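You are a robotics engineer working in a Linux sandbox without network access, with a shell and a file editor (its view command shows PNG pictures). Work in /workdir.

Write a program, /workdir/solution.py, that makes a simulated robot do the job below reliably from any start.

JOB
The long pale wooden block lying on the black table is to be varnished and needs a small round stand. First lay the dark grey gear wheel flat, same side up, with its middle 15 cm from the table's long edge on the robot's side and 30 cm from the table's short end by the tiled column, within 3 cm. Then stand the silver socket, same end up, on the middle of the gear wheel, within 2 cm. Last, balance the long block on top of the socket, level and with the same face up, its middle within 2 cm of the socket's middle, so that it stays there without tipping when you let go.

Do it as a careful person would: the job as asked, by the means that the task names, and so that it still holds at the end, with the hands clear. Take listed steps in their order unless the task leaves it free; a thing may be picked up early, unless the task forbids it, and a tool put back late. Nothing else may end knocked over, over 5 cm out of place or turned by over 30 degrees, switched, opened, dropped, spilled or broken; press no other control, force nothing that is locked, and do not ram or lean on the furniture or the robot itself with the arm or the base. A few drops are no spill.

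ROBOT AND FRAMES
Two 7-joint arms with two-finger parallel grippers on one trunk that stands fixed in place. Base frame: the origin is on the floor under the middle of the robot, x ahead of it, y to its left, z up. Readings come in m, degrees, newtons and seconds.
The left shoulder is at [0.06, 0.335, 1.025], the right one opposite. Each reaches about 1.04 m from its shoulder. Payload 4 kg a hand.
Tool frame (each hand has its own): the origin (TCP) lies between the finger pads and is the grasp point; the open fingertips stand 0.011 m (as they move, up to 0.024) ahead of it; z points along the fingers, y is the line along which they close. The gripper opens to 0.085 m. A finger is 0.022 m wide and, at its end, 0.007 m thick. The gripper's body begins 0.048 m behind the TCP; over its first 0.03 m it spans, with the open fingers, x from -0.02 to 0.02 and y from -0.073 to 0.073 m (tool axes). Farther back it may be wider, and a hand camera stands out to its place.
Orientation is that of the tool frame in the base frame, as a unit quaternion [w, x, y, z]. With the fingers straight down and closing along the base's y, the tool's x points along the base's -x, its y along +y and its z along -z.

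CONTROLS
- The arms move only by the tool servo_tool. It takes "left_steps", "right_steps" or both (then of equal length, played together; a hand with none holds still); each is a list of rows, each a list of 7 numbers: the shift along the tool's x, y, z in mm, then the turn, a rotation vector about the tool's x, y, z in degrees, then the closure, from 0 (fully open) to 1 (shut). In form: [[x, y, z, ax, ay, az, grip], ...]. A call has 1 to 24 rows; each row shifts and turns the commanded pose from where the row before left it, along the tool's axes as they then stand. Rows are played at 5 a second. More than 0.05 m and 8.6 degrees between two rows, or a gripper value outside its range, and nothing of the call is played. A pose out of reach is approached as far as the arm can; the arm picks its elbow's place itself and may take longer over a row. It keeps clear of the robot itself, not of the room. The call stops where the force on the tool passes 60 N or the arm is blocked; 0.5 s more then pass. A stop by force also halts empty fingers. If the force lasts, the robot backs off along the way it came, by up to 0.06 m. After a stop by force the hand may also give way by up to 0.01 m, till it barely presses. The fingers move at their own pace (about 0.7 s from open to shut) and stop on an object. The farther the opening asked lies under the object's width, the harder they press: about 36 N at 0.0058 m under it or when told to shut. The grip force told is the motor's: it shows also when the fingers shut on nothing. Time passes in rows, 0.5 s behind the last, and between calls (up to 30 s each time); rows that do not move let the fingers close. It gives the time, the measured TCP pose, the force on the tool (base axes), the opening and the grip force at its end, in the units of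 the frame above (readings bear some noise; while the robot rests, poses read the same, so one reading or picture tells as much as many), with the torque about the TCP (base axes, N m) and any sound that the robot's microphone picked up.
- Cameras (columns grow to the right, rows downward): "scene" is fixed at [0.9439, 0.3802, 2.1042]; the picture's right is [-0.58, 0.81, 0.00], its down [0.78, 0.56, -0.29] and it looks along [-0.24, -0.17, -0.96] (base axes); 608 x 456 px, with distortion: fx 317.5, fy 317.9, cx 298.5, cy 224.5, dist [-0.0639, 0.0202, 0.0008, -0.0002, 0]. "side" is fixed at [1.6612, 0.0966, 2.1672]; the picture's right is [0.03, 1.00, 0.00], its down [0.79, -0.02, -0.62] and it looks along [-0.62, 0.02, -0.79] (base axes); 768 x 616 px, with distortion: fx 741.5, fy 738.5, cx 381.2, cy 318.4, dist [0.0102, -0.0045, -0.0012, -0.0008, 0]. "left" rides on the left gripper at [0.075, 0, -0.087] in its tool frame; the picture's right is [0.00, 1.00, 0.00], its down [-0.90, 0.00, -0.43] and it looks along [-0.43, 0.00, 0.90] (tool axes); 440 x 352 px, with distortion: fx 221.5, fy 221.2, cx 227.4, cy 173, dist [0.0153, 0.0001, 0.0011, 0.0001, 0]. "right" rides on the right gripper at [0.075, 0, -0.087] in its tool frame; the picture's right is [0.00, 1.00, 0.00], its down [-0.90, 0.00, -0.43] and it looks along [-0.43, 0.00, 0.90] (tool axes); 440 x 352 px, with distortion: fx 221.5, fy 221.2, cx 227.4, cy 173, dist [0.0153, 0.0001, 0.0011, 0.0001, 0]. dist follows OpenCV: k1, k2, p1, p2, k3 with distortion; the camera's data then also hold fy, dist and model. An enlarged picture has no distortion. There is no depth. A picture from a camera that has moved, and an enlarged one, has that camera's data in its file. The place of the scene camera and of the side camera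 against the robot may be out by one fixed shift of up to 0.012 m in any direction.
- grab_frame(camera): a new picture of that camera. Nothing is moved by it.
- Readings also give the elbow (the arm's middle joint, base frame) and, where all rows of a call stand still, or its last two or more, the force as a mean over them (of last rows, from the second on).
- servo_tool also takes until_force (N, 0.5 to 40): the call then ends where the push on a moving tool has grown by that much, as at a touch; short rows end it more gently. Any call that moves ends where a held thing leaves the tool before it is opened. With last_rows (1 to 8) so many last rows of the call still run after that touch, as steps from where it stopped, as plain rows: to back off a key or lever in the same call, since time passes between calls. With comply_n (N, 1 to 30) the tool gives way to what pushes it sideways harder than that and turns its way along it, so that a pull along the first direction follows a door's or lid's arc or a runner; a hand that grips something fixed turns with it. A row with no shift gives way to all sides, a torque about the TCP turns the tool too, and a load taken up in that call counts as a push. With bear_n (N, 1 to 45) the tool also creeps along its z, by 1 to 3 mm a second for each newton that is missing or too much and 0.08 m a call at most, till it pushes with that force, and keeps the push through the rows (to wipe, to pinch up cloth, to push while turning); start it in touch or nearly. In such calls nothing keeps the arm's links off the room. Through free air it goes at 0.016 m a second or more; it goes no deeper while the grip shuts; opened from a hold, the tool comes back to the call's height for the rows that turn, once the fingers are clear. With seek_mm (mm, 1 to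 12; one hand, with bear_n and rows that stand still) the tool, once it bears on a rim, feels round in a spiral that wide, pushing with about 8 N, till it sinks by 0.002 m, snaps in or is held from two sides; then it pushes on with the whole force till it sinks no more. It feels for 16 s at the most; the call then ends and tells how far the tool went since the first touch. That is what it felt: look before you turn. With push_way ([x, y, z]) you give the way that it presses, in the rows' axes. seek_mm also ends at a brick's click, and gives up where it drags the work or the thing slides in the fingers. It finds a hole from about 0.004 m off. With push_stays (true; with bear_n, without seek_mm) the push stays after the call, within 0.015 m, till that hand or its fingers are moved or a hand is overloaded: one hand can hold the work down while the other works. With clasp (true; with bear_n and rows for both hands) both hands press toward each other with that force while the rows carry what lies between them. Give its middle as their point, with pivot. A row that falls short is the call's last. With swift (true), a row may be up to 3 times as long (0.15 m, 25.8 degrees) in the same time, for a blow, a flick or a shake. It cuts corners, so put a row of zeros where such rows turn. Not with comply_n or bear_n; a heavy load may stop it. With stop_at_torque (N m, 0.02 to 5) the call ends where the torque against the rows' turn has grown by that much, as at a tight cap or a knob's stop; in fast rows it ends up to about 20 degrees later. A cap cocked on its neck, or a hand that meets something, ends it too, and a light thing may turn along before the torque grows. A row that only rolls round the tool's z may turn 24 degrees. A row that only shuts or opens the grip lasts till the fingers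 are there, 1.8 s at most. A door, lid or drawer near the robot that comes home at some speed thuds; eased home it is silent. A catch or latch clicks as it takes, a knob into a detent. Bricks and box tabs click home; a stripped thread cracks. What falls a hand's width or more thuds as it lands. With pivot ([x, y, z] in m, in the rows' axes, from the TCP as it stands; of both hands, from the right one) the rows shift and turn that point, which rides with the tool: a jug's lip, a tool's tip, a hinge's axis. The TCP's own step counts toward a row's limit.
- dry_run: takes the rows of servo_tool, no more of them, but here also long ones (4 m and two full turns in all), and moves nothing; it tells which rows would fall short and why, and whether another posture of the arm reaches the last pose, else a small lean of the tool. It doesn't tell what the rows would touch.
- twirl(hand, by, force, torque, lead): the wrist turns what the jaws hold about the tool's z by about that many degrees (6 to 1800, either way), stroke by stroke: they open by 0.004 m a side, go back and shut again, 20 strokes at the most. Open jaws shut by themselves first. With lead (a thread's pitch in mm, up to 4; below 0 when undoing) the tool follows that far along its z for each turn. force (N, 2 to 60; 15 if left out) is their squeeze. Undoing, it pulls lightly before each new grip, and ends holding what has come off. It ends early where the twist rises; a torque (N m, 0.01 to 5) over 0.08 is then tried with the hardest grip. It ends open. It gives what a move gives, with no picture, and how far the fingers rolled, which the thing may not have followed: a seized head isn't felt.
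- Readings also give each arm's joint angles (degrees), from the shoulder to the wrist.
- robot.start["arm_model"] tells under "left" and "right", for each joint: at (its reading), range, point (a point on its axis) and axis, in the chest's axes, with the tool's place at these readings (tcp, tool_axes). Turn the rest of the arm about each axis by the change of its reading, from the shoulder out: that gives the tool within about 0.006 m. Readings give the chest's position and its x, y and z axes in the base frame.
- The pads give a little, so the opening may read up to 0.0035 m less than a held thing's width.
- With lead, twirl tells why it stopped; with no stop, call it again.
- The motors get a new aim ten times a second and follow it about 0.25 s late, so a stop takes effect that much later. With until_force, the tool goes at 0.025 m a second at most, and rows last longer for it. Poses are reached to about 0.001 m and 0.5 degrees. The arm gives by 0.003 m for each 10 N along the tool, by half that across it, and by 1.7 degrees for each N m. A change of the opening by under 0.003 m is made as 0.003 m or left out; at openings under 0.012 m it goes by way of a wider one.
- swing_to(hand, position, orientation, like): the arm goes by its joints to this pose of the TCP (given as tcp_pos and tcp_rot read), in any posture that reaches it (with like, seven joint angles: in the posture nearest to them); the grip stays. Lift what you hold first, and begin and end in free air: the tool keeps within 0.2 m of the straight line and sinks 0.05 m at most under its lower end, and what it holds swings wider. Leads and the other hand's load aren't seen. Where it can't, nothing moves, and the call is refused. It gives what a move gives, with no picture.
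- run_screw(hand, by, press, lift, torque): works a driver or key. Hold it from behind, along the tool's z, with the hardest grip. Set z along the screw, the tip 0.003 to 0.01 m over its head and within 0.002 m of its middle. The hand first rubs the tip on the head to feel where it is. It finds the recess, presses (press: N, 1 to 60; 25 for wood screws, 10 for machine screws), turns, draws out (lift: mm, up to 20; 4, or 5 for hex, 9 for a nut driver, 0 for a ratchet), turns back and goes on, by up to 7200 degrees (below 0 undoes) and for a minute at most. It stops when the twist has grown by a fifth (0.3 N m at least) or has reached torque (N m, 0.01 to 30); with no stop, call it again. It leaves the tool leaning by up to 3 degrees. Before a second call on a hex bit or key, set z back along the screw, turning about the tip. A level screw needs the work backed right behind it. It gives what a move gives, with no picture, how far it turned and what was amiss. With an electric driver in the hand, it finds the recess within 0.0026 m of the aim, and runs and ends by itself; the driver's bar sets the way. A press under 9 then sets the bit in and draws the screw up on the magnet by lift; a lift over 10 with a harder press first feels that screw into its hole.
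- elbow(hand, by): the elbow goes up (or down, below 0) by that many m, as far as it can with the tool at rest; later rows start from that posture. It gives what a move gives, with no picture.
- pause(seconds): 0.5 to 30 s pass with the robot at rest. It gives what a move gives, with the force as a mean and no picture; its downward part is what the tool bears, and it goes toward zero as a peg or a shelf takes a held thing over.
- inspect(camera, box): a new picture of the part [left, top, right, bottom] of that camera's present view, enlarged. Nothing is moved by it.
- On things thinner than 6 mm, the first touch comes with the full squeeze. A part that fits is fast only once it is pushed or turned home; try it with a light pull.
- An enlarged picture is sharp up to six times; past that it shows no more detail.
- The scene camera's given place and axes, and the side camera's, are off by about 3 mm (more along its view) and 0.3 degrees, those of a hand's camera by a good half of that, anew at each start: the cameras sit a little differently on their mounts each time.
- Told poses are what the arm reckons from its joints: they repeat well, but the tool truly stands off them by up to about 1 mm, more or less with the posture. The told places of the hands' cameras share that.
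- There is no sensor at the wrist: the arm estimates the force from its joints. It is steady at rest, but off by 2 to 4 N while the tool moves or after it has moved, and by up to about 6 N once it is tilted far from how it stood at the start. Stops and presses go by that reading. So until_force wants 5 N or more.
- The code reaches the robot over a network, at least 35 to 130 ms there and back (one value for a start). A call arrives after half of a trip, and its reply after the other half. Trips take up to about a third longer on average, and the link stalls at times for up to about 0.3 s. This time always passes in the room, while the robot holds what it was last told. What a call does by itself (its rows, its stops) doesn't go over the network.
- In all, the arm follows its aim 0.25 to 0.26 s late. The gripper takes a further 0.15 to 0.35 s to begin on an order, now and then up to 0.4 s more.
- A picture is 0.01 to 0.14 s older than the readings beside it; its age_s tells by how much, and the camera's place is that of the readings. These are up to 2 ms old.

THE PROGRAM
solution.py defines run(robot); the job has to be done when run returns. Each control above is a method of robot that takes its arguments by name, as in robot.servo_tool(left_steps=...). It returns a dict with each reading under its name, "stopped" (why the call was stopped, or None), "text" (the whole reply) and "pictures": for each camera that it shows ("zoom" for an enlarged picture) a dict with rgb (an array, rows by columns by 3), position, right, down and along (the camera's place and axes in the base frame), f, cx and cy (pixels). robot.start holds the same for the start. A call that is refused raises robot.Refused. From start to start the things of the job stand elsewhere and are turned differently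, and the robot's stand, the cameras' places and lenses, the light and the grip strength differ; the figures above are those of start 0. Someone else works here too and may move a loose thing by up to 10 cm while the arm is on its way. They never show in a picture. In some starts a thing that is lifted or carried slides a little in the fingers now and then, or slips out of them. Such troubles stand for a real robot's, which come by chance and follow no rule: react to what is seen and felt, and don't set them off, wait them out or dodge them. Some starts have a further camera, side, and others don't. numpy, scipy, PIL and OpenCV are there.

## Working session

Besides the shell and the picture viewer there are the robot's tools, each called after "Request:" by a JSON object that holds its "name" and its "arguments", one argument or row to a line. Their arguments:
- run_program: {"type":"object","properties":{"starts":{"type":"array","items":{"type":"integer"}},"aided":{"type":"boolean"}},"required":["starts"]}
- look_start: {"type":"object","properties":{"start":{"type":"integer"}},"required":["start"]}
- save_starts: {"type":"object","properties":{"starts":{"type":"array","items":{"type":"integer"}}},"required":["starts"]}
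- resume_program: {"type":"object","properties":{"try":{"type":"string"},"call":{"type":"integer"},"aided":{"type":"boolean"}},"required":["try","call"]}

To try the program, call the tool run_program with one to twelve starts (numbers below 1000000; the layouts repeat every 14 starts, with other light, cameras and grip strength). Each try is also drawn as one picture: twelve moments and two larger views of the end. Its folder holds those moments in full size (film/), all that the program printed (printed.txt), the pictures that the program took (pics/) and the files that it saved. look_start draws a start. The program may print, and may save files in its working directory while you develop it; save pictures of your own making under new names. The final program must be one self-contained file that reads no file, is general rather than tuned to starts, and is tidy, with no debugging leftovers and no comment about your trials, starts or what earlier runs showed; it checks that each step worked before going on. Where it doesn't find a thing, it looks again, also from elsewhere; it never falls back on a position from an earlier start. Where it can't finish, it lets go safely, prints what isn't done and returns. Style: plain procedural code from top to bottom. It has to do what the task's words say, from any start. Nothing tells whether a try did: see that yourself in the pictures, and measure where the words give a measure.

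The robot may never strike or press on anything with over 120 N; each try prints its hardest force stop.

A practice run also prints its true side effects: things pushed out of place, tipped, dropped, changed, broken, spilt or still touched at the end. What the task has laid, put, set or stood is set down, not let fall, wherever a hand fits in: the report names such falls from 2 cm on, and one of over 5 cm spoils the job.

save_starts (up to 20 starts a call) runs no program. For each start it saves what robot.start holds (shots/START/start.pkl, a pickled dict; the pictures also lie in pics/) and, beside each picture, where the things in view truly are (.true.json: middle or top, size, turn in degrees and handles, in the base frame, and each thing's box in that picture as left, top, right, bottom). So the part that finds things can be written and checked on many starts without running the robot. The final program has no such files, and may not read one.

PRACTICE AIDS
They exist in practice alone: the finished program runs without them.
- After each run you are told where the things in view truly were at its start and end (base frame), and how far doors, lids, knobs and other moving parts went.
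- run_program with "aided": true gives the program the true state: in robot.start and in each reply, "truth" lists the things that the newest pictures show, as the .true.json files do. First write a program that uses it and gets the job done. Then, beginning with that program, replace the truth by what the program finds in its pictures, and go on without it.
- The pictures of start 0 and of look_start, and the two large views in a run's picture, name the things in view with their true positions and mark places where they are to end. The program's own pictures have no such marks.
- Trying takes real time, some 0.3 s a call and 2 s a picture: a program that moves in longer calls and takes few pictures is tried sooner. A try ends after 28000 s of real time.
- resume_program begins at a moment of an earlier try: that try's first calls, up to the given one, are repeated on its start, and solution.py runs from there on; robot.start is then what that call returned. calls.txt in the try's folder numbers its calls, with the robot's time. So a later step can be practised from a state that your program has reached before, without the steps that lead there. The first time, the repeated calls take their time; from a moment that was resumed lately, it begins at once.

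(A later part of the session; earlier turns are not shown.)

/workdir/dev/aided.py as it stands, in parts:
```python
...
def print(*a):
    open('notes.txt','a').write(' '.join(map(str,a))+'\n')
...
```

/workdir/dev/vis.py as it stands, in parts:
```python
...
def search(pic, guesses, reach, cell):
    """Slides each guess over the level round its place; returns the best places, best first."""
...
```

```bash
cd /workdir; grep "follow\|plan(\|stopped" runs/013_start122/notes.txt | cut -c1-330 | head -60
```

```text
  10.5 - follow(left, [[0.3937 0.4 1.06 -180. 0.], [0.3937 0.4 1.06 0. 0.]], 0.0400) = None at [0.3935 0.3999 1.0599 0.1147 0.1147] w=0.0853 F=[1.2, -1.7, -0.1] J=[-46, 7, -39, 98, 5, 76, 7] psi=-6 lb=76 [0.0s]
  18.0 - follow(right, [[0.4 -0.335 1.06 179.8 -0.1148], [0.4 -0.335 1.06 0. 0.]], 0.0400) = None at [0.3994 -0.335 1.0606 -0.3434 -0.3434] w=0.0853 F=[0.2, 0.4, 0.8] J=[123, -7, 121, 100, 6, 77, -4] psi=5 lb=77 [0.0s]
  20.2   - follow(right, [[0.3994 -0.335 1.0606 -0.3434 -0.3434], [0.5457 -0.2833 1.028 0. 10.], [0.5457 -0.2833 1.028 0. 10.]], 0.0350) = None at [0.5461 -0.2827 1.0283 0.0101 10.1] w=0.0853 F=[-1.0, 0.3, -0.4] J=[147, -25, 126, 90, 25, 67, -25] psi=23 lb=63 [0.0s]
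  21.0   - follow(right, [[0.5461 -0.2827 1.0283 0.0101 10.1]]) = None at [0.546 -0.2825 1.0281 0.0102 10.2] w=0.0853 F=[-0.3, 0.2, 0.0] J=[147, -25, 126, 90, 25, 66, -25] psi=23 lb=63 [0.0s]
  22.3   - follow(right, [[0.4 -0.335 1.06 0. 0.]], 0.0400) = None at [0.3997 -0.3351 1.0602 0.1147 0.1147] w=0.0853 F=[-1.0, 1.9, 0.1] J=[122, -6, 120, 101, 6, 76, -3] psi=5 lb=76 [0.0s]
  22.3   - choose_plan(gear) = plan(right gear goal=True open=0.085 grasp=[0.9365 -0.311 0.8213 0. 40.] place=[0.6367 -0.1286 0.8213 -30. 40.] cost=16.5 off=[-0.0061 0. 0.0057])  [0.1s]
  28.6   - follow(right, [[0.3997 -0.3351 1.0602 0.1147 0.1147], [0.8942 -0.311 0.98 0. 40.], [0.8942 -0.311 0.9119 0. 40.]], 0.0350) = None at [0.8938 -0.3109 0.9104 0.2543 39.7] w=0.0853 F=[-2.5, -0.1, -0.8] J=[165, -59, 143, 58, 52, 35, -29] psi=30 lb=28 [0.0s]
  28.6   - choose_plan(gear) = plan(right gear goal=True open=0.085 grasp=[0.9406 -0.3153 0.8213 0. 40.] place=[0.6367 -0.1286 0.8213 -30. 40.] cost=17.2 off=[-0.0061 0. 0.0057])  [0.1s]
  28.6   > close_in(plan(right gear goal=True open=0.085 grasp=[0.9406 -0.3153 0.8213 0. 40.] place=[0.6367 -0.1286 0.8213 -30. 40.] cost=17.2 off=[-0.0061 0. 0.0057]))
  30.2     - follow(right, [[0.9194 -0.3153 0.8666 0. 40.]], 0.0150) = None at [0.9194 -0.3152 0.8673 -0.1863 40.1] w=0.0853 F=[-2.6, -0.7, -0.6] J=[166, -66, 144, 52, 54, 34, -29] psi=31 lb=27 [0.0s]
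  33.0     - follow(right, [[0.9399 -0.3153 0.8213 0. 40.]], 0.0050) = None at [0.9396 -0.315 0.8204 -0.1863 40.1] w=0.0853 F=[-2.6, -0.5, -1.3] J=[168, -72, 143, 46, 55, 33, -27] psi=32 lb=27 [0.0s]
  34.8 < pick_up() = plan(right gear goal=True open=0.085 grasp=[0.9406 -0.3153 0.8213 0. 40.] place=[0.6367 -0.1286 0.8213 -30. 40.] cost=17.2 off=[-0.0061 0. 0.0057])  [0.3s]
  34.8 > deliver(plan(right gear goal=True open=0.085 grasp=[0.9406 -0.3153 0.8213 0. 40.] place=[0.6367 -0.1286 0.8213 -30. 40.] cost=17.2 off=[-0.0061 0. 0.0057]))
  34.8   > set_down(plan(right gear goal=True open=0.085 grasp=[0.9406 -0.3153 0.8213 0. 40.] place=[0.6367 -0.1286 0.8213 -30. 40.] cost=17.2 off=[-0.0061 0. 0.0057]))
  34.8       (call 27 stopped: stopped in row 10 (right hand): the held thing left the tool; the commanded pose is now the measured one | )
  38.1     - follow(right, route20 [0.9395 -0.3152 0.8243 -0.1863 40.1]..[0.6367 -0.1286 0.8413 -30. 40.] zmax 0.841 zmin 0.824, 0.0210) = stopped in row 10 (right hand): the held thing left the tool at [0.8246 -0.2326 0.8419 -11.7 39.9] w=0.0000 F=[-2.3, -0.1, -1.1] J=[170, -61, 136, 76, 91, 44, -83] psi=37 lb=16 [0.0s]
  40.2     - follow(right, [[0.7998 -0.2276 0.8961 -11.6 39.9]], 0.0150) = None at [0.7998 -0.2278 0.8963 -11.6 39.7] w=0.0000 F=[-1.4, -0.6, -1.4] J=[169, -55, 132, 79, 87, 48, -80] psi=37 lb=20 [0.0s]
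  43.1   - follow(right, [[0.8 -0.2277 0.98 -11.6 39.7]]) = None at [0.7995 -0.2278 0.9806 -11.7 39.7] w=0.0848 F=[-1.7, -0.7, -0.8] J=[167, -50, 127, 74, 78, 54, -69] psi=39 lb=31 [0.0s]
  45.8   - follow(right, [[0.4 -0.335 1.06 0. 0.]], 0.0400) = None at [0.3997 -0.3354 1.0574 -0.1139 0.6874] w=0.0848 F=[-0.4, 0.6, -0.5] J=[110, -28, 82, 102, 28, 83, -32] psi=40 lb=75 [0.0s]
  45.8   - choose_plan(gear) = plan(right gear goal=True open=0.085 grasp=[0.8678 -0.2626 0.8211 10. 30.] place=[0.6365 -0.1285 0.8211 -30. 30.] cost=7.8 off=[-0.0047 -0. 0.0066])  [0.1s]
  50.2   - follow(right, [[0.3997 -0.3354 1.0574 -0.1139 0.6874], [0.8262 -0.27 0.98 10. 30.], [0.8262 -0.27 0.9117 10. 30.]], 0.0350) = None at [0.8246 -0.2678 0.9094 10.1 29.8] w=0.0848 F=[-1.1, 0.0, -0.3] J=[157, -64, 115, 63, 68, 55, -27] psi=56 lb=39 [0.0s]
  50.2   - choose_plan(gear) = plan(right gear goal=True open=0.085 grasp=[0.8711 -0.267 0.8211 10. 30.] place=[0.6365 -0.1285 0.8211 -30. 30.] cost=8.0 off=[-0.0047 -0. 0.0066])  [0.1s]
  50.2   > close_in(plan(right gear goal=True open=0.085 grasp=[0.8711 -0.267 0.8211 10. 30.] place=[0.6365 -0.1285 0.8211 -30. 30.] cost=8.0 off=[-0.0047 -0. 0.0066]))
  51.8     - follow(right, [[0.8503 -0.2707 0.8664 10. 30.]], 0.0150) = None at [0.8507 -0.2716 0.8656 10.1 29.6] w=0.0848 F=[-2.3, 1.6, 0.2] J=[159, -69, 116, 58, 70, 53, -24] psi=57 lb=38 [0.0s]
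  54.4     - follow(right, [[0.8719 -0.2663 0.8211 10. 30.]], 0.0050) = None at [0.8709 -0.2652 0.8213 10.2 30.1] w=0.0848 F=[-2.7, 0.5, -0.7] J=[162, -74, 118, 54, 72, 50, -23] psi=58 lb=36 [0.0s]
  56.1 < pick_up() = plan(right gear goal=True open=0.085 grasp=[0.8711 -0.267 0.8211 10. 30.] place=[0.6365 -0.1285 0.8211 -30. 30.] cost=8.0 off=[-0.0047 -0. 0.0066])  [0.4s]
  56.1 > deliver(plan(right gear goal=True open=0.085 grasp=[0.8711 -0.267 0.8211 10. 30.] place=[0.6365 -0.1285 0.8211 -30. 30.] cost=8.0 off=[-0.0047 -0. 0.0066]))
  56.1   > set_down(plan(right gear goal=True open=0.085 grasp=[0.8711 -0.267 0.8211 10. 30.] place=[0.6365 -0.1285 0.8211 -30. 30.] cost=8.0 off=[-0.0047 -0. 0.0066]))
  60.0     - follow(right, route15 [0.8714 -0.2649 0.8411 10. 30.1]..[0.6365 -0.1285 0.8411 -30. 30.] zmax 0.841 zmin 0.841, 0.0210) = None at [0.6369 -0.1289 0.8408 -30.1 30.1] w=0.0792 F=[-0.9, -0.3, -5.0] J=[175, -67, 109, 91, 94, 84, -114] psi=61 lb=33 [0.0s]
  60.0       (call 46 stopped: stopped in row 16 (right hand): the force on the tool changed by as much as was asked; the commanded pose now lies on the row's line, as far along as the tool got | )
  63.7     - follow(right, [[0.6365 -0.1285 0.8061 -30. 30.]], 0.0015) = hand): the force on the tool changed by as much as was asked at [0.6363 -0.1282 0.8219 -30.1 30.] w=0.0792 F=[-1.1, 0.1, -1.0] J=[175, -70, 108, 91, 97, 84, -116] psi=63 lb=31 [0.0s]
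  67.0   - follow(right, [[0.6182 -0.1179 0.8664 -30. 30.], [0.5999 -0.1074 0.9117 -30. 30.]], 0.0120) = out of reach at [0.6107 -0.1147 0.8835 -30.1 30.] w=0.0853 F=[-1.5, -1.1, -0.4] J=[175, -70, 95, 92, 97, 98, -115] psi=74 lb=38 [0.0s]
  68.6   - follow(right, [[0.6107 -0.1147 0.98 -30.1 30.]]) = None at [0.6121 -0.1165 0.9816 -30.5 30.] w=0.0853 F=[-1.3, -1.1, -0.1] J=[175, -58, 96, 84, 86, 97, -106] psi=65 lb=51 [0.0s]
  70.7   - follow(right, [[0.4 -0.335 1.06 0. 0.]], 0.0400) = None at [0.4001 -0.3347 1.0602 0.1146 0.] w=0.0853 F=[-0.2, 0.8, -1.5] J=[122, -50, 64, 100, 45, 102, -57] psi=75 lb=76 [0.0s]
  70.7   - choose_plan(socket) = plan(right socket goal=True open=0.068 grasp=[0.6261 -0.2295 0.8281 50. 0.] place=[0.6358 -0.1285 0.8541 30. 0.] cost=2.8 off=[0. 0. 0.0091])  [0.7s]
  75.2   - follow(right, [[0.4001 -0.3347 1.0602 0.1146 0.], [0.6261 -0.2295 0.98 50. 0.], [0.6261 -0.2295 0.9281 50. 0.]], 0.0350) = None at [0.626 -0.2283 0.9268 50.2 -0.3598] w=0.0685 F=[-0.7, 1.1, 1.0] J=[158, -68, 90, 69, 69, 98, 2] psi=78 lb=71 [0.0s]
  75.2   - choose_plan(socket) = plan(right socket goal=True open=0.068 grasp=[0.6285 -0.2332 0.8281 50. 0.] place=[0.6358 -0.1285 0.8541 30. 0.] cost=2.8 off=[0. 0. 0.0091])  [0.7s]
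  75.2   > close_in(plan(right socket goal=True open=0.068 grasp=[0.6285 -0.2332 0.8281 50. 0.] place=[0.6358 -0.1285 0.8541 30. 0.] cost=2.8 off=[0. 0. 0.0091]))
  77.3     - follow(right, [[0.6285 -0.2332 0.8781 50. 0.]], 0.0150) = None at [0.6288 -0.2335 0.8782 50.1 0.2077] w=0.0685 F=[0.2, 0.6, 0.9] J=[157, -72, 91, 74, 72, 94, 0] psi=79 lb=64 [0.0s]
  80.2     - follow(right, [[0.6285 -0.2334 0.8281 50. 0.]], 0.0050) = None at [0.6285 -0.2344 0.8274 50.1 0.1455] w=0.0685 F=[-1.2, 0.8, 0.3] J=[156, -76, 94, 76, 75, 90, -2] psi=79 lb=57 [0.0s]
  82.1 < pick_up() = plan(right socket goal=True open=0.068 grasp=[0.6285 -0.2332 0.8281 50. 0.] place=[0.6358 -0.1285 0.8541 30. 0.] cost=2.8 off=[0. 0. 0.0091])  [1.5s]
  82.1 > deliver(plan(right socket goal=True open=0.068 grasp=[0.6285 -0.2332 0.8281 50. 0.] place=[0.6358 -0.1285 0.8541 30. 0.] cost=2.8 off=[0. 0. 0.0091]))
  82.1   > line_up(plan(right socket goal=True open=0.068 grasp=[0.6285 -0.2332 0.8281 50. 0.] place=[0.6358 -0.1285 0.8541 30. 0.] cost=2.8 off=[0. 0. 0.0091]))
  84.0     - follow(right, route5 [0.6286 -0.2344 0.8481 50.1 0.1455]..[0.6275 -0.2142 0.8741 30. 0.] zmax 0.874 zmin 0.848, 0.0210) = None at [0.6272 -0.213 0.8746 29.8 -0.1697] w=0.0379 F=[-0.4, 0.2, -2.5] J=[159, -71, 95, 73, 70, 92, -22] psi=76 lb=64 [0.0s]
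  84.0     > measure_hold(plan(right socket goal=True open=0.068 grasp=[0.6285 -0.2332 0.8281 50. 0.] place=[0.6358 -0.1285 0.8541 30. 0.] cost=2.8 off=[0. 0. 0.0091]))
  84.0     < measure_hold() = True plan(right socket goal=True open=0.068 grasp=[0.6285 -0.2332 0.8281 50. 0.] place=[0.6358 -0.1285 0.8541 30. 0.] cost=2.8 off=[0. 0. 0.0091]) [0.1s]
  84.0   > set_down(plan(right socket goal=True open=0.068 grasp=[0.6285 -0.2332 0.8281 50. 0.] place=[0.6354 -0.129 0.8541 30. 0.] cost=2.8 off=[0. 0. 0.0091]))
  86.6     - follow(right, route7 [0.6272 -0.213 0.8746 29.8 -0.1697]..[0.6354 -0.129 0.8741 30. 0.] zmax 0.875 zmin 0.874, 0.0210) = None at [0.6353 -0.1282 0.8728 30. -0.0297] w=0.0379 F=[-0.8, 1.1, -1.1] J=[170, -72, 96, 64, 71, 93, -24] psi=77 lb=68 [0.0s]
  86.6       (call 72 stopped: stopped in row 17 (right hand): the force on the tool changed by as much as was asked; the commanded pose now lies on the row's line, as far along as the tool got | )
  90.5     - follow(right, [[0.6354 -0.129 0.8391 30. 0.]], 0.0015) = hand): the force on the tool changed by as much as was asked at [0.6354 -0.1286 0.8541 29.9 0.1699] w=0.0379 F=[-0.9, 1.1, 0.2] J=[170, -73, 96, 66, 72, 91, -25] psi=77 lb=65 [0.0s]
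  94.4   - follow(right, [[0.6354 -0.129 0.9041 30. 0.], [0.6354 -0.129 0.9541 30. 0.]], 0.0120) = None at [0.6352 -0.1283 0.9546 29.9 -0.0591] w=0.0685 F=[-0.7, 1.6, -0.1] J=[173, -66, 94, 56, 68, 100, -20] psi=76 lb=80 [0.0s]
  95.2   - follow(right, [[0.6352 -0.1283 0.98 29.9 -0.0591]]) = None at [0.6353 -0.1289 0.9789 30.4 -0.3018] w=0.0685 F=[-0.4, 1.0, -1.2] J=[174, -64, 94, 52, 67, 103, -18] psi=76 lb=85 [0.0s]
  97.6   - follow(right, [[0.4 -0.335 1.06 0. 0.]], 0.0400) = None at [0.3985 -0.3337 1.0604 -0.4573 0.3424] w=0.0853 F=[-0.4, 1.0, 0.0] J=[120, -47, 66, 101, 43, 99, -55] psi=71 lb=76 [0.0s]
  97.6   - choose_plan(block) = plan(right block goal=True open=0.085 grasp=[0.5232 0.0297 0.8352 88.1 0.] place=[0.6356 -0.1284 0.8992 50. 0.] cost=3.6 off=[0. 0. 0.0102])  [0.5s]
 101.6   - follow(right, [[0.3985 -0.3337 1.0604 -0.4573 0.3424], [0.5239 0.0497 1.0152 88.1 0.], [0.5239 0.0497 1.0152 88.1 0.]], 0.0350) = out of reach at [0.4907 -0.0513 1.0248 64.8 -0.2549] w=0.0853 F=[-0.7, 1.1, -0.1] J=[176, -54, 90, 73, 55, 100, -7] psi=69 lb=80 [0.0s]
 102.5   - follow(right, [[0.4907 -0.0513 1.0248 64.8 -0.2549]]) = None at [0.4906 -0.0514 1.0248 64.7 -0.0968] w=0.0853 F=[-0.8, 1.1, -0.2] J=[175, -54, 90, 73, 55, 100, -7] psi=69 lb=80 [0.0s]
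 105.3   - follow(right, [[0.4 -0.335 1.06 0. 0.]], 0.0400) = None at [0.3999 -0.3358 1.0609 0.0002 0.1146] w=0.0853 F=[0.0, 0.4, 0.7] J=[115, -39, 74, 100, 37, 92, -44] psi=57 lb=76 [0.0s]
 105.3   - choose_plan(block) = plan(right block goal=True open=0.085 grasp=[0.523 0.0296 0.8352 88.2 0.] place=[0.6356 -0.1284 0.8992 50. 0.] cost=3.6 off=[0. 0. 0.0102])  [0.5s]
 109.4   - follow(right, [[0.3999 -0.3358 1.0609 0.0002 0.1146], [0.5236 0.0496 1.0152 88.2 0.], [0.5236 0.0496 1.0152 88.2 0.]], 0.0350) = out of reach at [0.4912 -0.0526 1.0246 64.9 -0.3778] w=0.0853 F=[-0.7, 0.0, 0.9] J=[176, -54, 91, 73, 55, 100, -6] psi=68 lb=80 [0.0s]
 110.4   - follow(right, [[0.4912 -0.0526 1.0246 64.9 -0.3778]]) = None at [0.4911 -0.0527 1.0246 64.9 -0.3163] w=0.0853 F=[-0.7, -0.1, 0.9] J=[175, -54, 91, 73, 55, 100, -6] psi=68 lb=80 [0.0s]
```

```bash
cd /workdir; for r in runs/011_* runs/013_*; do echo $r; grep "follow.* 1.06 0. 0.\]\], 0.0400" $r/notes.txt | sed 's/^ *\([0-9.]*\) .*follow(\([a-z]*\).*J=/   \1 \2 J=/; s/lb=.*//' | head -9; done
```

```text
runs/011_start102
   11.0 left J=[-45, 8, -38, 98, 5, 77, 7] psi=-6 
   18.7 right J=[-41, 8, -45, 98, 6, 76, -5] psi=7 
   23.6 right J=[-43, 8, -48, 98, 6, 76, -6] psi=8 
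   51.7 right J=[-17, 5, -18, 99, 2, 76, -1] psi=2 
   84.7 left J=[-66, 12, -63, 98, 10, 77, 0] psi=-14 
   118.5 right J=[-15, 5, -15, 98, 1, 76, 0] psi=2 
runs/011_start104
   9.8 left J=[-46, 7, -39, 98, 5, 76, 7] psi=-6 
   17.9 right J=[-9, 5, -16, 99, 2, 76, -7] psi=2 
   22.6 right J=[-11, 5, -18, 99, 2, 76, -7] psi=2 
   49.2 left J=[-40, 6, -31, 98, 3, 76, 9] psi=-5 
   79.7 right J=[40, 4, 37, 100, -2, 76, -2] psi=-4 
   115.4 left J=[-30, 6, -20, 98, 2, 76, 10] psi=-3 
   149.8 left J=[-18, 5, -7, 98, 1, 76, 12] psi=-1 
runs/011_start106
   10.5 left J=[-46, 7, -39, 98, 5, 76, 7] psi=-6 
   22.6 right J=[61, 5, 59, 101, -5, 76, -1] psi=-7 
   27.5 right J=[60, 5, 60, 101, -5, 76, 1] psi=-7 
   61.6 right J=[60, 6, 62, 101, -6, 77, 3] psi=-8 
   98.3 right J=[76, 15, 89, 100, -16, 80, 16] psi=-24 
   135.7 right J=[76, 14, 87, 101, -14, 79, 14] psi=-22 
runs/011_start107
   9.6 left J=[-46, 7, -38, 98, 5, 76, 7] psi=-6 
   17.6 right J=[-26, 7, -35, 98, 4, 76, -10] psi=5 
   23.8 right J=[-27, 7, -37, 98, 4, 76, -10] psi=6 
   59.5 right J=[11, 4, 6, 100, 0, 76, -5] psi=-0 
   92.0 left J=[-61, 11, -57, 98, 9, 77, 2] psi=-12 
   128.8 left J=[-51, 8, -44, 98, 5, 76, 6] psi=-7 
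runs/011_start110
   9.4 left J=[-46, 7, -38, 98, 5, 76, 6] psi=-6 
   17.7 right J=[3, 6, -30, 99, 3, 76, -33] psi=4 
   22.3 right J=[4, 6, -32, 99, 4, 76, -36] psi=5 
   57.0 right J=[12, 5, -21, 99, 2, 76, -34] psi=3 
   88.7 left J=[-70, 15, -72, 97, 14, 78, -4] psi=-20 
   141.4 left J=[-72, 34, -98, 98, 34, 88, -28] psi=-49 
runs/011_start97
   9.7 left J=[-46, 7, -38, 98, 5, 76, 7] psi=-6 
   17.2 right J=[-41, 8, -46, 98, 6, 77, -5] psi=8 
   22.3 right J=[-44, 8, -49, 98, 6, 76, -6] psi=8 
   54.9 right J=[-50, 10, -57, 98, 9, 77, -8] psi=11 
   86.8 left J=[-37, 6, -28, 98, 3, 77, 8] psi=-4 
   121.9 right J=[-48, 9, -54, 98, 7, 76, -7] psi=10 
   153.6 right J=[-48, 9, -54, 98, 7, 76, -7] psi=10 
runs/013_start112
   9.1 left J=[-48, 7, -40, 98, 4, 76, 7] psi=-6 
   17.1 right J=[-40, 8, -44, 98, 6, 77, -6] psi=7 
   22.3 right J=[-41, 8, -45, 98, 6, 76, -5] psi=7 
   63.7 right J=[-39, 8, -43, 98, 5, 76, -5] psi=7 
   94.9 left J=[-38, 6, -28, 98, 3, 76, 9] psi=-4 
   131.8 right J=[-36, 7, -40, 98, 4, 77, -4] psi=6 
runs/013_start113
   10.8 left J=[-46, 7, -39, 98, 4, 76, 7] psi=-6 
   18.4 right J=[120, -7, 118, 100, 7, 76, -4] psi=6 
   22.8 right J=[119, -6, 118, 101, 6, 76, -3] psi=5 
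   58.9 right J=[122, -49, 65, 100, 44, 101, -56] psi=74 
   77.6 right J=[120, -48, 66, 101, 44, 100, -55] psi=73 
   96.2 right J=[120, -48, 66, 101, 44, 100, -55] psi=73 
   115.0 right J=[120, -46, 68, 100, 42, 98, -53] psi=69 
   133.7 right J=[122, -50, 65, 100, 45, 102, -57] psi=75 
   152.7 right J=[121, -48, 65, 101, 44, 100, -56] psi=73 
runs/013_start114
   10.0 left J=[-46, 7, -38, 98, 5, 76, 6] psi=-6 
   18.2 right J=[-24, 6, -26, 98, 3, 76, -2] psi=4 
   23.4 right J=[-25, 6, -26, 99, 3, 76, -2] psi=4 
   51.5 right J=[-42, 8, -47, 98, 6, 76, -5] psi=8 
   82.6 left J=[-33, 5, -23, 99, 2, 76, 9] psi=-3 
   118.5 right J=[-44, 9, -49, 97, 7, 77, -6] psi=9 
runs/013_start115
   9.9 left J=[-45, 7, -38, 98, 5, 77, 7] psi=-6 
   18.0 right J=[-37, 7, -40, 98, 5, 76, -4] psi=6 
   22.8 right J=[-38, 7, -41, 98, 5, 76, -4] psi=6 
   48.5 right J=[-51, 10, -57, 98, 8, 76, -8] psi=11 
   77.5 left J=[-37, 7, -28, 98, 3, 76, 9] psi=-4 
   103.1 left J=[-17, 5, -6, 98, 0, 76, 11] psi=-1 
   136.9 left J=[-4, 5, 10, 99, -1, 76, 14] psi=1 
runs/013_start116
   10.4 left J=[-46, 7, -39, 98, 5, 76, 7] psi=-6 
   18.3 right J=[-41, 8, -46, 98, 6, 77, -6] psi=8 
   23.4 right J=[-42, 8, -47, 98, 6, 76, -6] psi=8 
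   52.2 right J=[-21, 5, -21, 99, 2, 76, 0] psi=3 
   85.6 left J=[-63, 11, -60, 98, 10, 77, 1] psi=-13 
   119.8 right J=[-17, 6, -18, 98, 1, 76, -1] psi=3 
runs/013_start117
   10.2 left J=[-47, 7, -39, 98, 4, 76, 7] psi=-6 
   18.3 right J=[-16, 6, -20, 98, 2, 76, -4] psi=3 
   23.2 right J=[-15, 6, -23, 99, 2, 76, -8] psi=3 
   48.0 right J=[-15, 6, -22, 98, 2, 77, -8] psi=3 
   71.8 right J=[12, 4, 7, 99, 0, 76, -5] psi=-0 
   105.1 right J=[17, 4, 13, 100, -1, 76, -4] psi=-1 
   134.8 left J=[-38, 6, -29, 98, 3, 76, 9] psi=-4 
   169.6 right J=[13, 4, 8, 99, 0, 77, -5] psi=-1 
runs/013_start118
   10.2 left J=[-46, 7, -38, 98, 4, 76, 7] psi=-6 
   18.1 right J=[-13, 6, -20, 98, 2, 77, -8] psi=3 
   22.9 right J=[-14, 5, -22, 99, 2, 76, -8] psi=3 
   46.6 left J=[-42, 6, -33, 98, 4, 76, 8] psi=-5 
   71.1 right J=[-12, 5, -19, 99, 1, 76, -7] psi=3 
   102.6 right J=[35, 4, 32, 100, -2, 76, -3] psi=-3 
   148.6 left J=[-24, 6, -13, 98, 1, 77, 10] psi=-2 
runs/013_start119
   10.8 left J=[-46, 8, -38, 98, 4, 76, 7] psi=-6 
   18.4 right J=[122, -6, 120, 101, 6, 76, -3] psi=4 
   23.2 right J=[119, -6, 117, 101, 6, 76, -4] psi=5 
   56.7 right J=[109, -21, 89, 101, 22, 80, -23] psi=29 
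   85.6 right J=[109, -23, 87, 100, 23, 81, -26] psi=31 
   121.4 left J=[-29, 6, -18, 99, 1, 76, 10] psi=-3 
runs/013_start120
   10.3 left J=[-46, 7, -39, 98, 5, 77, 7] psi=-6 
   18.0 right J=[-36, 8, -43, 98, 5, 77, -8] psi=7 
   22.4 right J=[-36, 8, -46, 98, 6, 76, -12] psi=7 
   48.5 right J=[-33, 8, -44, 98, 6, 76, -12] psi=7 
   67.1 right J=[-22, 6, -31, 99, 3, 76, -9] psi=4 
   105.5 left J=[29, 5, 46, 100, -4, 76, 18] psi=6 
   131.2 right J=[-21, 6, -29, 98, 3, 76, -9] psi=4 
   164.7 right J=[-23, 7, -31, 98, 3, 77, -9] psi=5 
runs/013_start121
   9.7 left J=[-46, 7, -38, 98, 4, 76, 7] psi=-6 
   17.9 right J=[-24, 6, -32, 98, 3, 77, -8] psi=5 
   23.5 right J=[-26, 6, -34, 98, 3, 76, -9] psi=5 
   53.4 right J=[7, 5, 3, 99, -1, 76, -4] psi=-0 
   88.0 left J=[12, 4, 27, 100, -2, 76, 15] psi=3 
   125.4 left J=[29, 6, 46, 100, -4, 77, 18] psi=6 
runs/013_start122
   10.5 left J=[-46, 7, -39, 98, 5, 76, 7] psi=-6 
   18.0 right J=[123, -7, 121, 100, 6, 77, -4] psi=5 
   22.3 right J=[122, -6, 120, 101, 6, 76, -3] psi=5 
   45.8 right J=[110, -28, 82, 102, 28, 83, -32] psi=40 
   70.7 right J=[122, -50, 64, 100, 45, 102, -57] psi=75 
   97.6 right J=[120, -47, 66, 101, 43, 99, -55] psi=71 
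   105.3 right J=[115, -39, 74, 100, 37, 92, -44] psi=57 
   113.1 right J=[115, -38, 74, 101, 36, 91, -44] psi=56 
   121.0 right J=[116, -39, 74, 101, 37, 92, -45] psi=57 
runs/013_start123
   10.3 left J=[-46, 7, -38, 98, 5, 76, 7] psi=-6 
   18.4 right J=[-37, 7, -40, 98, 5, 76, -4] psi=6 
   22.9 right J=[-39, 7, -42, 98, 5, 76, -5] psi=7 
   52.2 right J=[-38, 7, -41, 98, 5, 76, -4] psi=7 
   79.7 right J=[-37, 7, -40, 98, 5, 76, -4] psi=6 
   112.9 left J=[-29, 6, -19, 98, 2, 76, 10] psi=-3 
```

```bash
cd /workdir; cat > dev/jext.py <<'E'
import sys,glob,re,numpy as np
for pre in sys.argv[1:]:
  for R in sorted(glob.glob('/workdir/runs/%s_*'%pre),key=lambda s:int(s.split('start')[-1].split('_')[0])):
    for hand in ('left','right'):
        J=[]
        for l in open(R+'/notes.txt'):
            m=re.search(r'follow\((\w+),.*J=\[(.*?)\] psi=(-?\d+)',l)
            if m and m.group(1)==hand: J.append([int(x) for x in m.group(2).split(',')]+[int(m.group(3))])
        J=np.array(J)
        if len(J)>2: print(R.split('/')[-1],hand[0],' '.join('%4d..%-4d'%(a,b) for a,b in zip(J.min(0),J.max(0))))
E
python3 dev/jext.py 011 013; grep -v "(call\|  fit" runs/013_start117/notes.txt | awk '$1>56 && $1<112' | cut -c1-280
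```

```text
011_start97 l  -46..26      6..66    -38..-28    50..98      3..41     38..77    -20..8     -31..-4  
011_start97 r  -50..15      8..70    -65..-35    30..98      6..45     30..102   -26..44      8..57  
011_start102 l  -66..15      8..85    -82..-24    26..98      5..44     20..77    -26..54    -81..-6  
011_start102 r  -43..23      5..66    -48..-1     32..99      1..46     30..98    -81..47      2..29  
011_start104 l  -46..26      5..66    -48..-7     38..98      1..42     44..88    -32..69    -38..-1  
011_start104 r  -11..77      4..75    -19..46     33..100    -2..24     21..76    -86..-2    -32..12  
011_start106 r   24..93      5..85     25..95     26..101   -58..-5     21..105   -54..69    -87..-7  
011_start107 l  -61..18      7..79    -68..-29    25..98      5..41     28..100   -18..78    -62..-6  
011_start107 r  -27..52      4..69    -37..22     46..100     0..40     26..76    -91..-5    -16..27  
011_start110 l  -72..16      7..70    -98..-28    28..98      5..57     30..108  -117..65    -60..-6  
011_start110 r    3..43      5..74    -32..2      26..99      2..50     36..76    -84..-33     1..14  
013_start112 l  -48..26      6..61    -40..-28    52..98      3..41     43..76    -28..9     -28..-4  
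013_start112 r  -41..25      7..72    -58..-33    42..98      4..37     33..85    -30..35      6..53  
013_start113 r  119..176   -86..-6     65..145    40..101     6..122    33..106  -112..-3      5..87  
013_start114 l  -46..26      5..62    -38..-23    54..99      2..38     42..76    -26..9     -29..-3  
013_start114 r  -44..19      6..72    -62..-21    44..102     3..39     24..77    -15..36      4..54  
013_start115 l  -45..32      5..64    -49..10     48..99     -1..39     38..84    -27..77    -41..1   
013_start115 r  -51..8       7..68    -63..-32    48..98      5..44     29..76    -22..15      6..45  
013_start116 l  -63..8       7..88    -85..-39    27..98      5..41     13..77     -1..56    -85..-6  
013_start116 r  -42..22      5..66    -47..-2     31..99      1..47     30..100   -81..46      2..31  
013_start117 l  -47..19      6..60    -45..-29    53..98      3..35     46..76     -9..9     -35..-4  
013_start117 r  -16..51      4..68    -27..14     42..100    -7..30     34..77    -74..48    -10..24  
013_start118 l  -46..24      6..66    -50..-13    36..98      1..40     48..90    -26..73    -40..-2  
013_start118 r  -14..75      4..75    -24..43     33..100    -2..28     22..77    -89..-3    -30..20  
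013_start119 l  -46..30      6..63    -53..-18    32..99      1..32     63..89    -10..62    -46..-3  
013_start119 r  109..172   -68..-6     87..142    57..101     6..63     42..81    -69..-3      4..51  
013_start120 l  -46..86      5..87    -76..52     27..101    -4..33     18..77    -85..48    -77..37  
013_start120 r  -36..30      6..72    -46..12     32..99      3..49     18..104   -69..34    -10..40  
013_start121 l  -46..75      4..77    -38..46     29..100   -28..41     18..99    -98..100   -28..31  
013_start121 r  -26..46      5..70    -34..14     43..99     -1..34     31..77    -82..-4    -10..26  
013_start122 r  110..176   -76..-6     64..144    46..102     6..97     33..103  -116..2       5..79  
013_start123 l  -46..24      6..74    -51..-19    24..98      2..28     57..92     -1..68    -49..-3  
013_start123 r  -39..7       7..63    -42..-35    50..98      5..37     42..87    -30..-4      6..33  
  58.1     - follow(right, [[0.8667 -0.037 0.8303 20. 35.]], 0.0050) = None at [0.867 -0.0372 0.8296 19.8 35.2] w=0.0685 F=[-0.6, -1.3, 0.7] J=[14, 68, -19, 44, 26, 36, -13] psi=19 lb=35 [0.0s]
  58.1       settle socket([0.8718 -0.0352 0.819] hd 0.0 up [0. 0. 1.] match=0.66 outline=0.98 details=0.78 measured=1.00)
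  58.1     - confirm(socket([0.8711 -0.0354 0.819] hd 0.0 up [0. 0. 1.] match=0.69 outline=0.96 details=0.87 measured=1.00), 0.0120) = socket([0.8718 -0.0352 0.819] hd 0.0 up [0. 0. 1.] match=0.66 outline=0.98 details=0.78 measured=1.00)  [0.0s]
  60.1     - set_opening(right, 0.0000) = None w=0.0380 [0.0s]
  60.1   < close_in() = True  [0.1s]
  60.1 < pick_up() = plan(right socket goal=True open=0.068 grasp=[0.8676 -0.0367 0.8303 20. 35.] place=[0.6871 -0.0766 0.8563 -10. 35.] cost=7.2 off=[-0.0026 0. 0.0119])  [0.6s]
  60.1 > deliver(plan(right socket goal=True open=0.068 grasp=[0.8676 -0.0367 0.8303 20. 35.] place=[0.6871 -0.0766 0.8563 -10. 35.] cost=7.2 off=[-0.0026 0. 0.0119]))
  60.1   > line_up(plan(right socket goal=True open=0.068 grasp=[0.8676 -0.0367 0.8303 20. 35.] place=[0.6871 -0.0766 0.8563 -10. 35.] cost=7.2 off=[-0.0026 0. 0.0119]))
  64.2     - follow(right, route15 [0.867 -0.0374 0.8502 19.8 35.3]..[0.65 0.0011 0.8763 -10. 35.] zmax 0.876 zmin 0.850, 0.0210) = stopped in row 16 (right hand): the held thing left the tool at [0.65 0.0022 0.8762 -10. 35.] w=0.0000 F=[-0.9, -1.3, -0.8] J=[49, 46, 14, 82, 30, 3
  64.2   < line_up() = False  [0.4s]
  64.2   > let_go(right)
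  65.0     - set_opening(right, 0.0000) = None w=0.0000 [0.0s]
  66.3     - follow(right, [[0.6251 0.0066 0.9308 -10. 35.]], 0.0150) = None at [0.6242 0.0066 0.9297 -9.9 35.1] w=0.0000 F=[-0.5, -1.3, -1.3] J=[51, 40, 14, 83, 29, 40, -72] psi=-8 lb=37 [0.0s]
  68.1     - set_opening(right, 0.0850) = None w=0.0853 [0.0s]
  68.1   < let_go() = None  [0.0s]
  68.1 < deliver() = None  [0.4s]
  68.1 > survey()
  69.0   - follow(right, [[0.6246 0.0063 0.98 -9.9 35.1]]) = None at [0.6247 0.0058 0.9804 -10. 35.1] w=0.0853 F=[-0.7, 2.0, -1.3] J=[50, 36, 12, 79, 28, 46, -68] psi=-7 lb=43 [0.0s]
  71.8   - follow(right, [[0.3979 -0.2969 1.06 0. 0.]], 0.0400) = None at [0.3977 -0.296 1.0611 0.2292 0.4584] w=0.0853 F=[0.1, 0.2, 0.2] J=[12, 4, 7, 99, 0, 76, -5] psi=-0 lb=76 [0.0s]
  71.8   - confirm(block([0.5675 0.1979 0.825] hd 87.2 up [0. 0. 1.] match=0.92 outline=0.93 details=0.94), 0.0150) = block([0.5674 0.1979 0.825] hd 87.2 up [0. 0. 1.] match=0.92 outline=0.93 details=0.94)  [0.0s]
  71.8     settle gear([0.6938 -0.0802 0.813] hd 2.2 up [0. 0. 1.] match=0.92 outline=1.00 details=0.97 measured=1.00)
  71.8   - confirm(gear([0.6917 -0.0774 0.813] hd 2.3 up [0. 0. 1.] match=0.77 outline=1.00 details=0.99 measured=1.00), 0.0150) = gear([0.6938 -0.0802 0.813] hd 2.2 up [0. 0. 1.] match=0.92 outline=1.00 details=0.97 measured=1.00)  [0.0s]
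  71.8     settle socket([0.6629 0.0059 0.819] hd -30.0 up [0. 0. 1.] match=0.10 outline=0.24 details=0.23)
  71.8   - confirm(socket([0.6546 0.0014 0.819] hd -30.0 up [0. 0. 1.] ), 0.0150) = None  [0.0s]
  71.8   - find_socket([0.6546 0.0014 0.819], 0.1700) = socket([0.693 0.0199 0.819] hd 0.0 up [0. 0. 1.] match=0.74 outline=1.00 details=0.58)  [0.1s]
  71.8 < survey() = None sander([0.9344 0.202 0.8175] hd 92.0 up [0. 0. 1.] match=0.96); block([0.5675 0.1979 0.825] hd 87.2 up [0. 0. 1.] match=0.92 outline=0.93 details=0.94); gear([0.6917 -0.0774 0.813] hd 2.3 up [0. 0. 1.] match=0.77 outline=1.00 details=0.99 measured=1.00); 
  71.8 > pick_up(socket)
  71.8   - choose_plan(socket) = plan(right socket goal=True open=0.068 grasp=[0.692 0.0181 0.8302 60. 15.] place=[0.6899 -0.0784 0.8562 30. 15.] cost=3.3 off=[-0.0009 -0. 0.0113])  [0.7s]
  77.1   - follow(right, [[0.3977 -0.296 1.0611 0.2292 0.4584], [0.679 -0.0043 0.98 60. 15.], [0.679 -0.0043 0.9268 60. 15.]], 0.0350) = None at [0.68 -0.0056 0.9238 59.7 14.7] w=0.0685 F=[-1.0, -0.3, 0.9] J=[20, 52, -11, 50, 0, 66, 34] psi=11 lb=66 [0.0s]
  77.1   > look_again(socket)
  77.1     - find_socket([0.693 0.0199 0.819], 0.0300) = socket([0.694 0.0249 0.819] hd 0.0 up [0. 0. 1.] match=0.63 outline=0.71 details=0.81)  [0.0s]
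  77.1   < look_again() = True  [0.0s]
  77.1   - choose_plan(socket) = plan(right socket goal=True open=0.068 grasp=[0.693 0.0231 0.8302 60. 15.] place=[0.6899 -0.0784 0.8562 30. 15.] cost=3.2 off=[-0.0009 -0. 0.0113])  [0.6s]
  77.1   > close_in(plan(right socket goal=True open=0.068 grasp=[0.693 0.0231 0.8302 60. 15.] place=[0.6899 -0.0784 0.8562 30. 15.] cost=3.2 off=[-0.0009 -0. 0.0113]))
  79.3     - follow(right, [[0.6865 0.0119 0.8785 60. 15.]], 0.0150) = None at [0.6854 0.0116 0.8775 60.2 15.1] w=0.0685 F=[0.1, -0.4, -1.1] J=[21, 56, -10, 51, 0, 61, 34] psi=10 lb=61 [0.0s]
  79.3       settle socket([0.6888 0.0231 0.819] hd 0.0 up [0. 0. 1.] match=0.65 outline=0.93 details=0.95 measured=1.00)
  79.3     - confirm(socket([0.694 0.0249 0.819] hd 0.0 up [0. 0. 1.] match=0.63 outline=0.71 details=0.81 measured=1.00), 0.0100) = None  [0.0s]
  80.8     - follow(right, [[0.6802 0.0025 0.9161 60.2 15.1], [0.68 0.0007 0.9268 60. 15.]], 0.0150) = None at [0.6811 0.0002 0.9271 60.1 14.9] w=0.0685 F=[-0.4, -1.4, 0.2] J=[20, 52, -11, 50, 0, 67, 34] psi=10 lb=67 [0.0s]
  80.8   < close_in() = False  [0.0s]
  80.8   > look_again(socket)
  80.8     - find_socket([0.694 0.0249 0.819], 0.0300) = socket([0.6891 0.0237 0.819] hd 0.0 up [0. 0. 1.] match=0.67 outline=0.98 details=0.79)  [0.0s]
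  80.8   < look_again() = True  [0.0s]
  80.8   - choose_plan(socket) = plan(right socket goal=True open=0.068 grasp=[0.6875 0.0223 0.8302 40. 15.] place=[0.6899 -0.0784 0.8562 30. 15.] cost=4.1 off=[-0.0009 -0. 0.0113])  [0.7s]
  83.8   - follow(right, [[0.6811 0.0002 0.98 60.1 14.9], [0.6677 0.0057 0.98 40. 15.], [0.6677 0.0057 0.9268 40. 15.]], 0.0350) = None at [0.6672 0.0063 0.9264 39.9 14.8] w=0.0685 F=[0.7, -1.5, 0.6] J=[26, 48, -4, 57, 0, 61, 12] psi=5 lb=61 [0.0s]
  83.8   > look_again(socket)
  83.8     - find_socket([0.6891 0.0237 0.819], 0.0300) = socket([0.6901 0.0239 0.819] hd 0.0 up [0. 0. 1.] match=0.66 outline=0.95 details=0.86)  [0.0s]
  83.8   < look_again() = True  [0.0s]
  83.8   - choose_plan(socket) = plan(right socket goal=True open=0.068 grasp=[0.6885 0.0225 0.8302 40. 15.] place=[0.6899 -0.0784 0.8562 30. 15.] cost=3.6 off=[-0.0009 -0. 0.0113])  [0.7s]
  83.8   > close_in(plan(right socket goal=True open=0.068 grasp=[0.6885 0.0225 0.8302 40. 15.] place=[0.6899 -0.0784 0.8562 30. 15.] cost=3.6 off=[-0.0009 -0. 0.0113]))
  86.0     - follow(right, [[0.6786 0.0142 0.8785 40. 15.]], 0.0150) = None at [0.6789 0.0148 0.8791 39.8 15.3] w=0.0685 F=[0.4, 0.8, 0.0] J=[26, 52, -4, 58, 1, 55, 11] psi=4 lb=56 [0.0s]
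  86.0       settle socket([0.6892 0.023 0.819] hd 0.0 up [0. 0. 1.] match=0.53 outline=0.97 details=0.86 measured=1.00)
  86.0     - confirm(socket([0.6901 0.0239 0.819] hd 0.0 up [0. 0. 1.] match=0.66 outline=0.95 details=0.86 measured=1.00), 0.0100) = None  [0.0s]
  87.5     - follow(right, [[0.6708 0.008 0.9177 39.8 15.3], [0.6687 0.0059 0.9268 40. 15.]], 0.0150) = None at [0.6686 0.0053 0.9274 40.2 14.9] w=0.0685 F=[0.1, -2.3, 0.4] J=[25, 48, -5, 56, 0, 61, 12] psi=5 lb=61 [0.0s]
  87.5   < close_in() = False  [0.0s]
  87.5   > look_again(socket)
  87.5     - find_socket([0.6901 0.0239 0.819], 0.0300) = socket([0.6899 0.0236 0.819] hd 0.0 up [0. 0. 1.] match=0.70 outline=0.97 details=0.91)  [0.0s]
  87.5   < look_again() = True  [0.0s]
  87.5   - choose_plan(socket) = plan(right socket goal=True open=0.068 grasp=[0.6879 0.0229 0.8302 20. 15.] place=[0.6897 -0.0781 0.8562 20. 15.] cost=4.7 off=[-0.0009 -0. 0.0113])  [0.7s]
  90.5   - follow(right, [[0.6686 0.0053 0.98 40.2 14.9], [0.6636 0.0141 0.98 20. 15.], [0.6636 0.0141 0.9268 20. 15.]], 0.0350) = None at [0.6633 0.014 0.9254 19.9 15.1] w=0.0685 F=[1.2, -0.1, -1.4] J=[32, 48, 2, 57, 1, 60, -11] psi=-0 lb=60 [0.0s]
  90.5   > look_again(socket)
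  90.5     - find_socket([0.6899 0.0236 0.819], 0.0300) = socket([0.6902 0.0233 0.819] hd 0.0 up [0. 0. 1.] match=0.69 outline=0.97 details=0.85)  [0.0s]
  90.5   < look_again() = True  [0.0s]
  90.5   - choose_plan(socket) = plan(right socket goal=True open=0.068 grasp=[0.6882 0.0226 0.8302 20. 15.] place=[0.6897 -0.0781 0.8562 20. 15.] cost=4.2 off=[-0.0009 -0. 0.0113])  [0.7s]
  90.5   > close_in(plan(right socket goal=True open=0.068 grasp=[0.6882 0.0226 0.8302 20. 15.] place=[0.6897 -0.0781 0.8562 20. 15.] cost=4.2 off=[-0.0009 -0. 0.0113]))
  92.9     - follow(right, [[0.676 0.0182 0.8785 20. 15.]], 0.0150) = None at [0.6763 0.0178 0.8791 20. 15.1] w=0.0685 F=[-1.7, 0.4, -1.5] J=[31, 52, 2, 57, 1, 56, -11] psi=-0 lb=56 [0.0s]
  92.9       settle socket([0.6897 0.023 0.819] hd 0.0 up [0. 0. 1.] match=0.58 outline=0.98 details=0.94 measured=1.00)
  92.9     - confirm(socket([0.6902 0.0233 0.819] hd 0.0 up [0. 0. 1.] match=0.69 outline=0.97 details=0.85 measured=1.00), 0.0100) = None  [0.0s]
  94.4     - follow(right, [[0.6665 0.0142 0.9177 20. 15.1], [0.6639 0.0137 0.9268 20. 15.]], 0.0150) = None at [0.6636 0.0145 0.9273 20. 15.1] w=0.0685 F=[-1.3, -0.2, -1.6] J=[32, 48, 2, 57, 1, 60, -11] psi=-0 lb=61 [0.0s]
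  94.4   < close_in() = False  [0.0s]
  94.4   > look_again(socket)
  94.4     - find_socket([0.6902 0.0233 0.819], 0.0300) = socket([0.6902 0.0232 0.819] hd 0.0 up [0. 0. 1.] match=0.68 outline=0.97 details=0.82)  [0.0s]
  94.4   < look_again() = True  [0.0s]
  94.4   - choose_plan(socket) = plan(right socket goal=True open=0.068 grasp=[0.6881 0.0232 0.8302 0. 15.] place=[0.6897 -0.0781 0.8562 20. 15.] cost=4.8 off=[-0.0009 0. 0.0113])  [0.7s]
  97.4   - follow(right, [[0.6636 0.0145 0.98 20. 15.1], [0.6622 0.0232 0.98 0. 15.], [0.6622 0.0232 0.9268 0. 15.]], 0.0350) = None at [0.6622 0.0229 0.9264 0.099 14.7] w=0.0685 F=[-0.9, -1.2, -0.2] J=[37, 50, 9, 52, 1, 65, -33] psi=-5 lb=66 [0.0s]
  97.4   > look_again(socket)
  97.4     - find_socket([0.6902 0.0232 0.819], 0.0300) = socket([0.6906 0.0224 0.819] hd 0.0 up [0. 0. 1.] match=0.72 outline=0.98 details=0.87)  [0.0s]
  97.4   < look_again() = True  [0.0s]
  97.4   - choose_plan(socket) = plan(right socket goal=True open=0.068 grasp=[0.6885 0.0224 0.8302 0. 15.] place=[0.6897 -0.0781 0.8562 20. 15.] cost=4.4 off=[-0.0009 0. 0.0113])  [0.7s]
  97.4   > close_in(plan(right socket goal=True open=0.068 grasp=[0.6885 0.0224 0.8302 0. 15.] place=[0.6897 -0.0781 0.8562 20. 15.] cost=4.4 off=[-0.0009 0. 0.0113]))
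  99.6     - follow(right, [[0.6756 0.0224 0.8785 0. 15.]], 0.0150) = None at [0.6762 0.0221 0.8776 0.099 14.7] w=0.0685 F=[-1.0, 0.7, 0.1] J=[36, 54, 8, 53, 1, 61, -32] psi=-6 lb=61 [0.0s]
  99.6       settle socket([0.6903 0.0228 0.819] hd 0.0 up [0. 0. 1.] match=0.64 outline=0.98 details=0.92 measured=1.00)
  99.6     - confirm(socket([0.6906 0.0224 0.819] hd 0.0 up [0. 0. 1.] match=0.72 outline=0.98 details=0.87 measured=1.00), 0.0100) = None  [0.0s]
 101.1     - follow(right, [[0.666 0.0221 0.9163 0.099 14.7], [0.6627 0.0224 0.9268 0. 15.]], 0.0150) = None at [0.6618 0.0229 0.9278 0.0982 15.4] w=0.0685 F=[1.3, -3.0, -0.9] J=[38, 50, 9, 53, 2, 64, -33] psi=-6 lb=65 [0.0s]
 101.1   < close_in() = False  [0.0s]
 101.1   > look_again(socket)
 101.1     - find_socket([0.6906 0.0224 0.819], 0.0300) = socket([0.6907 0.0228 0.819] hd 0.0 up [0. 0. 1.] match=0.71 outline=0.95 details=0.85)  [0.0s]
 101.1   < look_again() = True  [0.0s]
 101.1 < pick_up() = None  [5.7s]
 101.1 > survey()
 102.2   - follow(right, [[0.6618 0.0229 0.98 0.0982 15.4]]) = None at [0.6622 0.0222 0.9801 0.1445 15.5] w=0.0685 F=[0.3, -1.8, 0.2] J=[37, 48, 9, 47, 2, 72, -32] psi=-5 lb=73 [0.0s]
 105.1   - follow(right, [[0.3979 -0.2969 1.06 0. 0.]], 0.0400) = None at [0.3963 -0.2965 1.06 -0.2292 -0.0009] w=0.0853 F=[0.4, -1.0, 0.2] J=[17, 4, 13, 100, -1, 76, -4] psi=-1 lb=76 [0.0s]
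 105.1   - confirm(block([0.5675 0.1979 0.825] hd 87.2 up [0. 0. 1.] match=0.92 outline=0.93 details=0.94), 0.0150) = block([0.5673 0.1979 0.825] hd 87.1 up [0. 0. 1.] match=0.92 outline=0.92 details=0.94)  [0.0s]
 105.1     settle gear([0.6938 -0.0802 0.813] hd 2.2 up [0. 0. 1.] match=0.93 outline=1.00 details=0.97 measured=1.00)
 105.1   - confirm(gear([0.6917 -0.0774 0.813] hd 2.3 up [0. 0. 1.] match=0.77 outline=1.00 details=0.99 measured=1.00), 0.0150) = gear([0.6938 -0.0802 0.813] hd 2.2 up [0. 0. 1.] match=0.93 outline=1.00 details=0.97 measured=1.00)  [0.0s]
 105.1     settle socket([0.6931 0.0199 0.819] hd 0.0 up [0. 0. 1.] match=0.76 outline=1.00 details=0.61 measured=1.00)
 105.1   - confirm(socket([0.6907 0.0228 0.819] hd 0.0 up [0. 0. 1.] match=0.71 outline=0.95 details=0.85 measured=1.00), 0.0150) = socket([0.6931 0.0199 0.819] hd 0.0 up [0. 0. 1.] match=0.76 outline=1.00 details=0.61 measured=1.00)  [0.0s]
 105.1 < survey() = None sander([0.9344 0.202 0.8175] hd 92.0 up [0. 0. 1.] match=0.96); block([0.5675 0.1979 0.825] hd 87.2 up [0. 0. 1.] match=0.92 outline=0.93 details=0.94); gear([0.6917 -0.0774 0.813] hd 2.3 up [0. 0. 1.] match=0.77 outline=1.00 details=0.99 measured=1.00); 
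 105.1 > pick_up(socket)
 105.1   - choose_plan(socket) = plan(left socket goal=True open=0.068 grasp=[0.6889 0.0249 0.8305 -50. 20.] place=[0.6896 -0.0756 0.8565 -40. 20.] cost=3.4 off=[-0.0013 0. 0.0117])  [0.7s]
 110.0   - follow(left, [[0.3941 0.4006 1.0606 0.2292 0.2292], [0.6669 0.0511 0.98 -50. 20.], [0.6669 0.0511 0.9245 -50. 20.]], 0.0350) = None at [0.6669 0.0509 0.9254 -49.7 20.1] w=0.0685 F=[2.9, 0.2, 1.9] J=[-1, 50, -45, 69, 32, 54, 8] psi=-35 lb=50 [0.0s]
 110.0   > look_again(socket)
 110.0     - find_socket([0.6907 0.0228 0.819], 0.0300) = socket([0.6872 0.0204 0.819] hd 0.0 up [0. 0. 1.] match=0.84 outline=0.99 details=0.95)  [0.0s]
 110.0   < look_again() = True  [0.0s]
 110.0   - choose_plan(socket) = plan(left socket goal=True open=0.068 grasp=[0.6854 0.0225 0.8305 -50. 20.] place=[0.6896 -0.0756 0.8565 -40. 20.] cost=3.4 off=[-0.0013 0. 0.0117])  [0.7s]
 110.0   > close_in(plan(left socket goal=True open=0.068 grasp=[0.6854 0.0225 0.8305 -50. 20.] place=[0.6896 -0.0756 0.8565 -40. 20.] cost=3.4 off=[-0.0013 0. 0.0117]))
```

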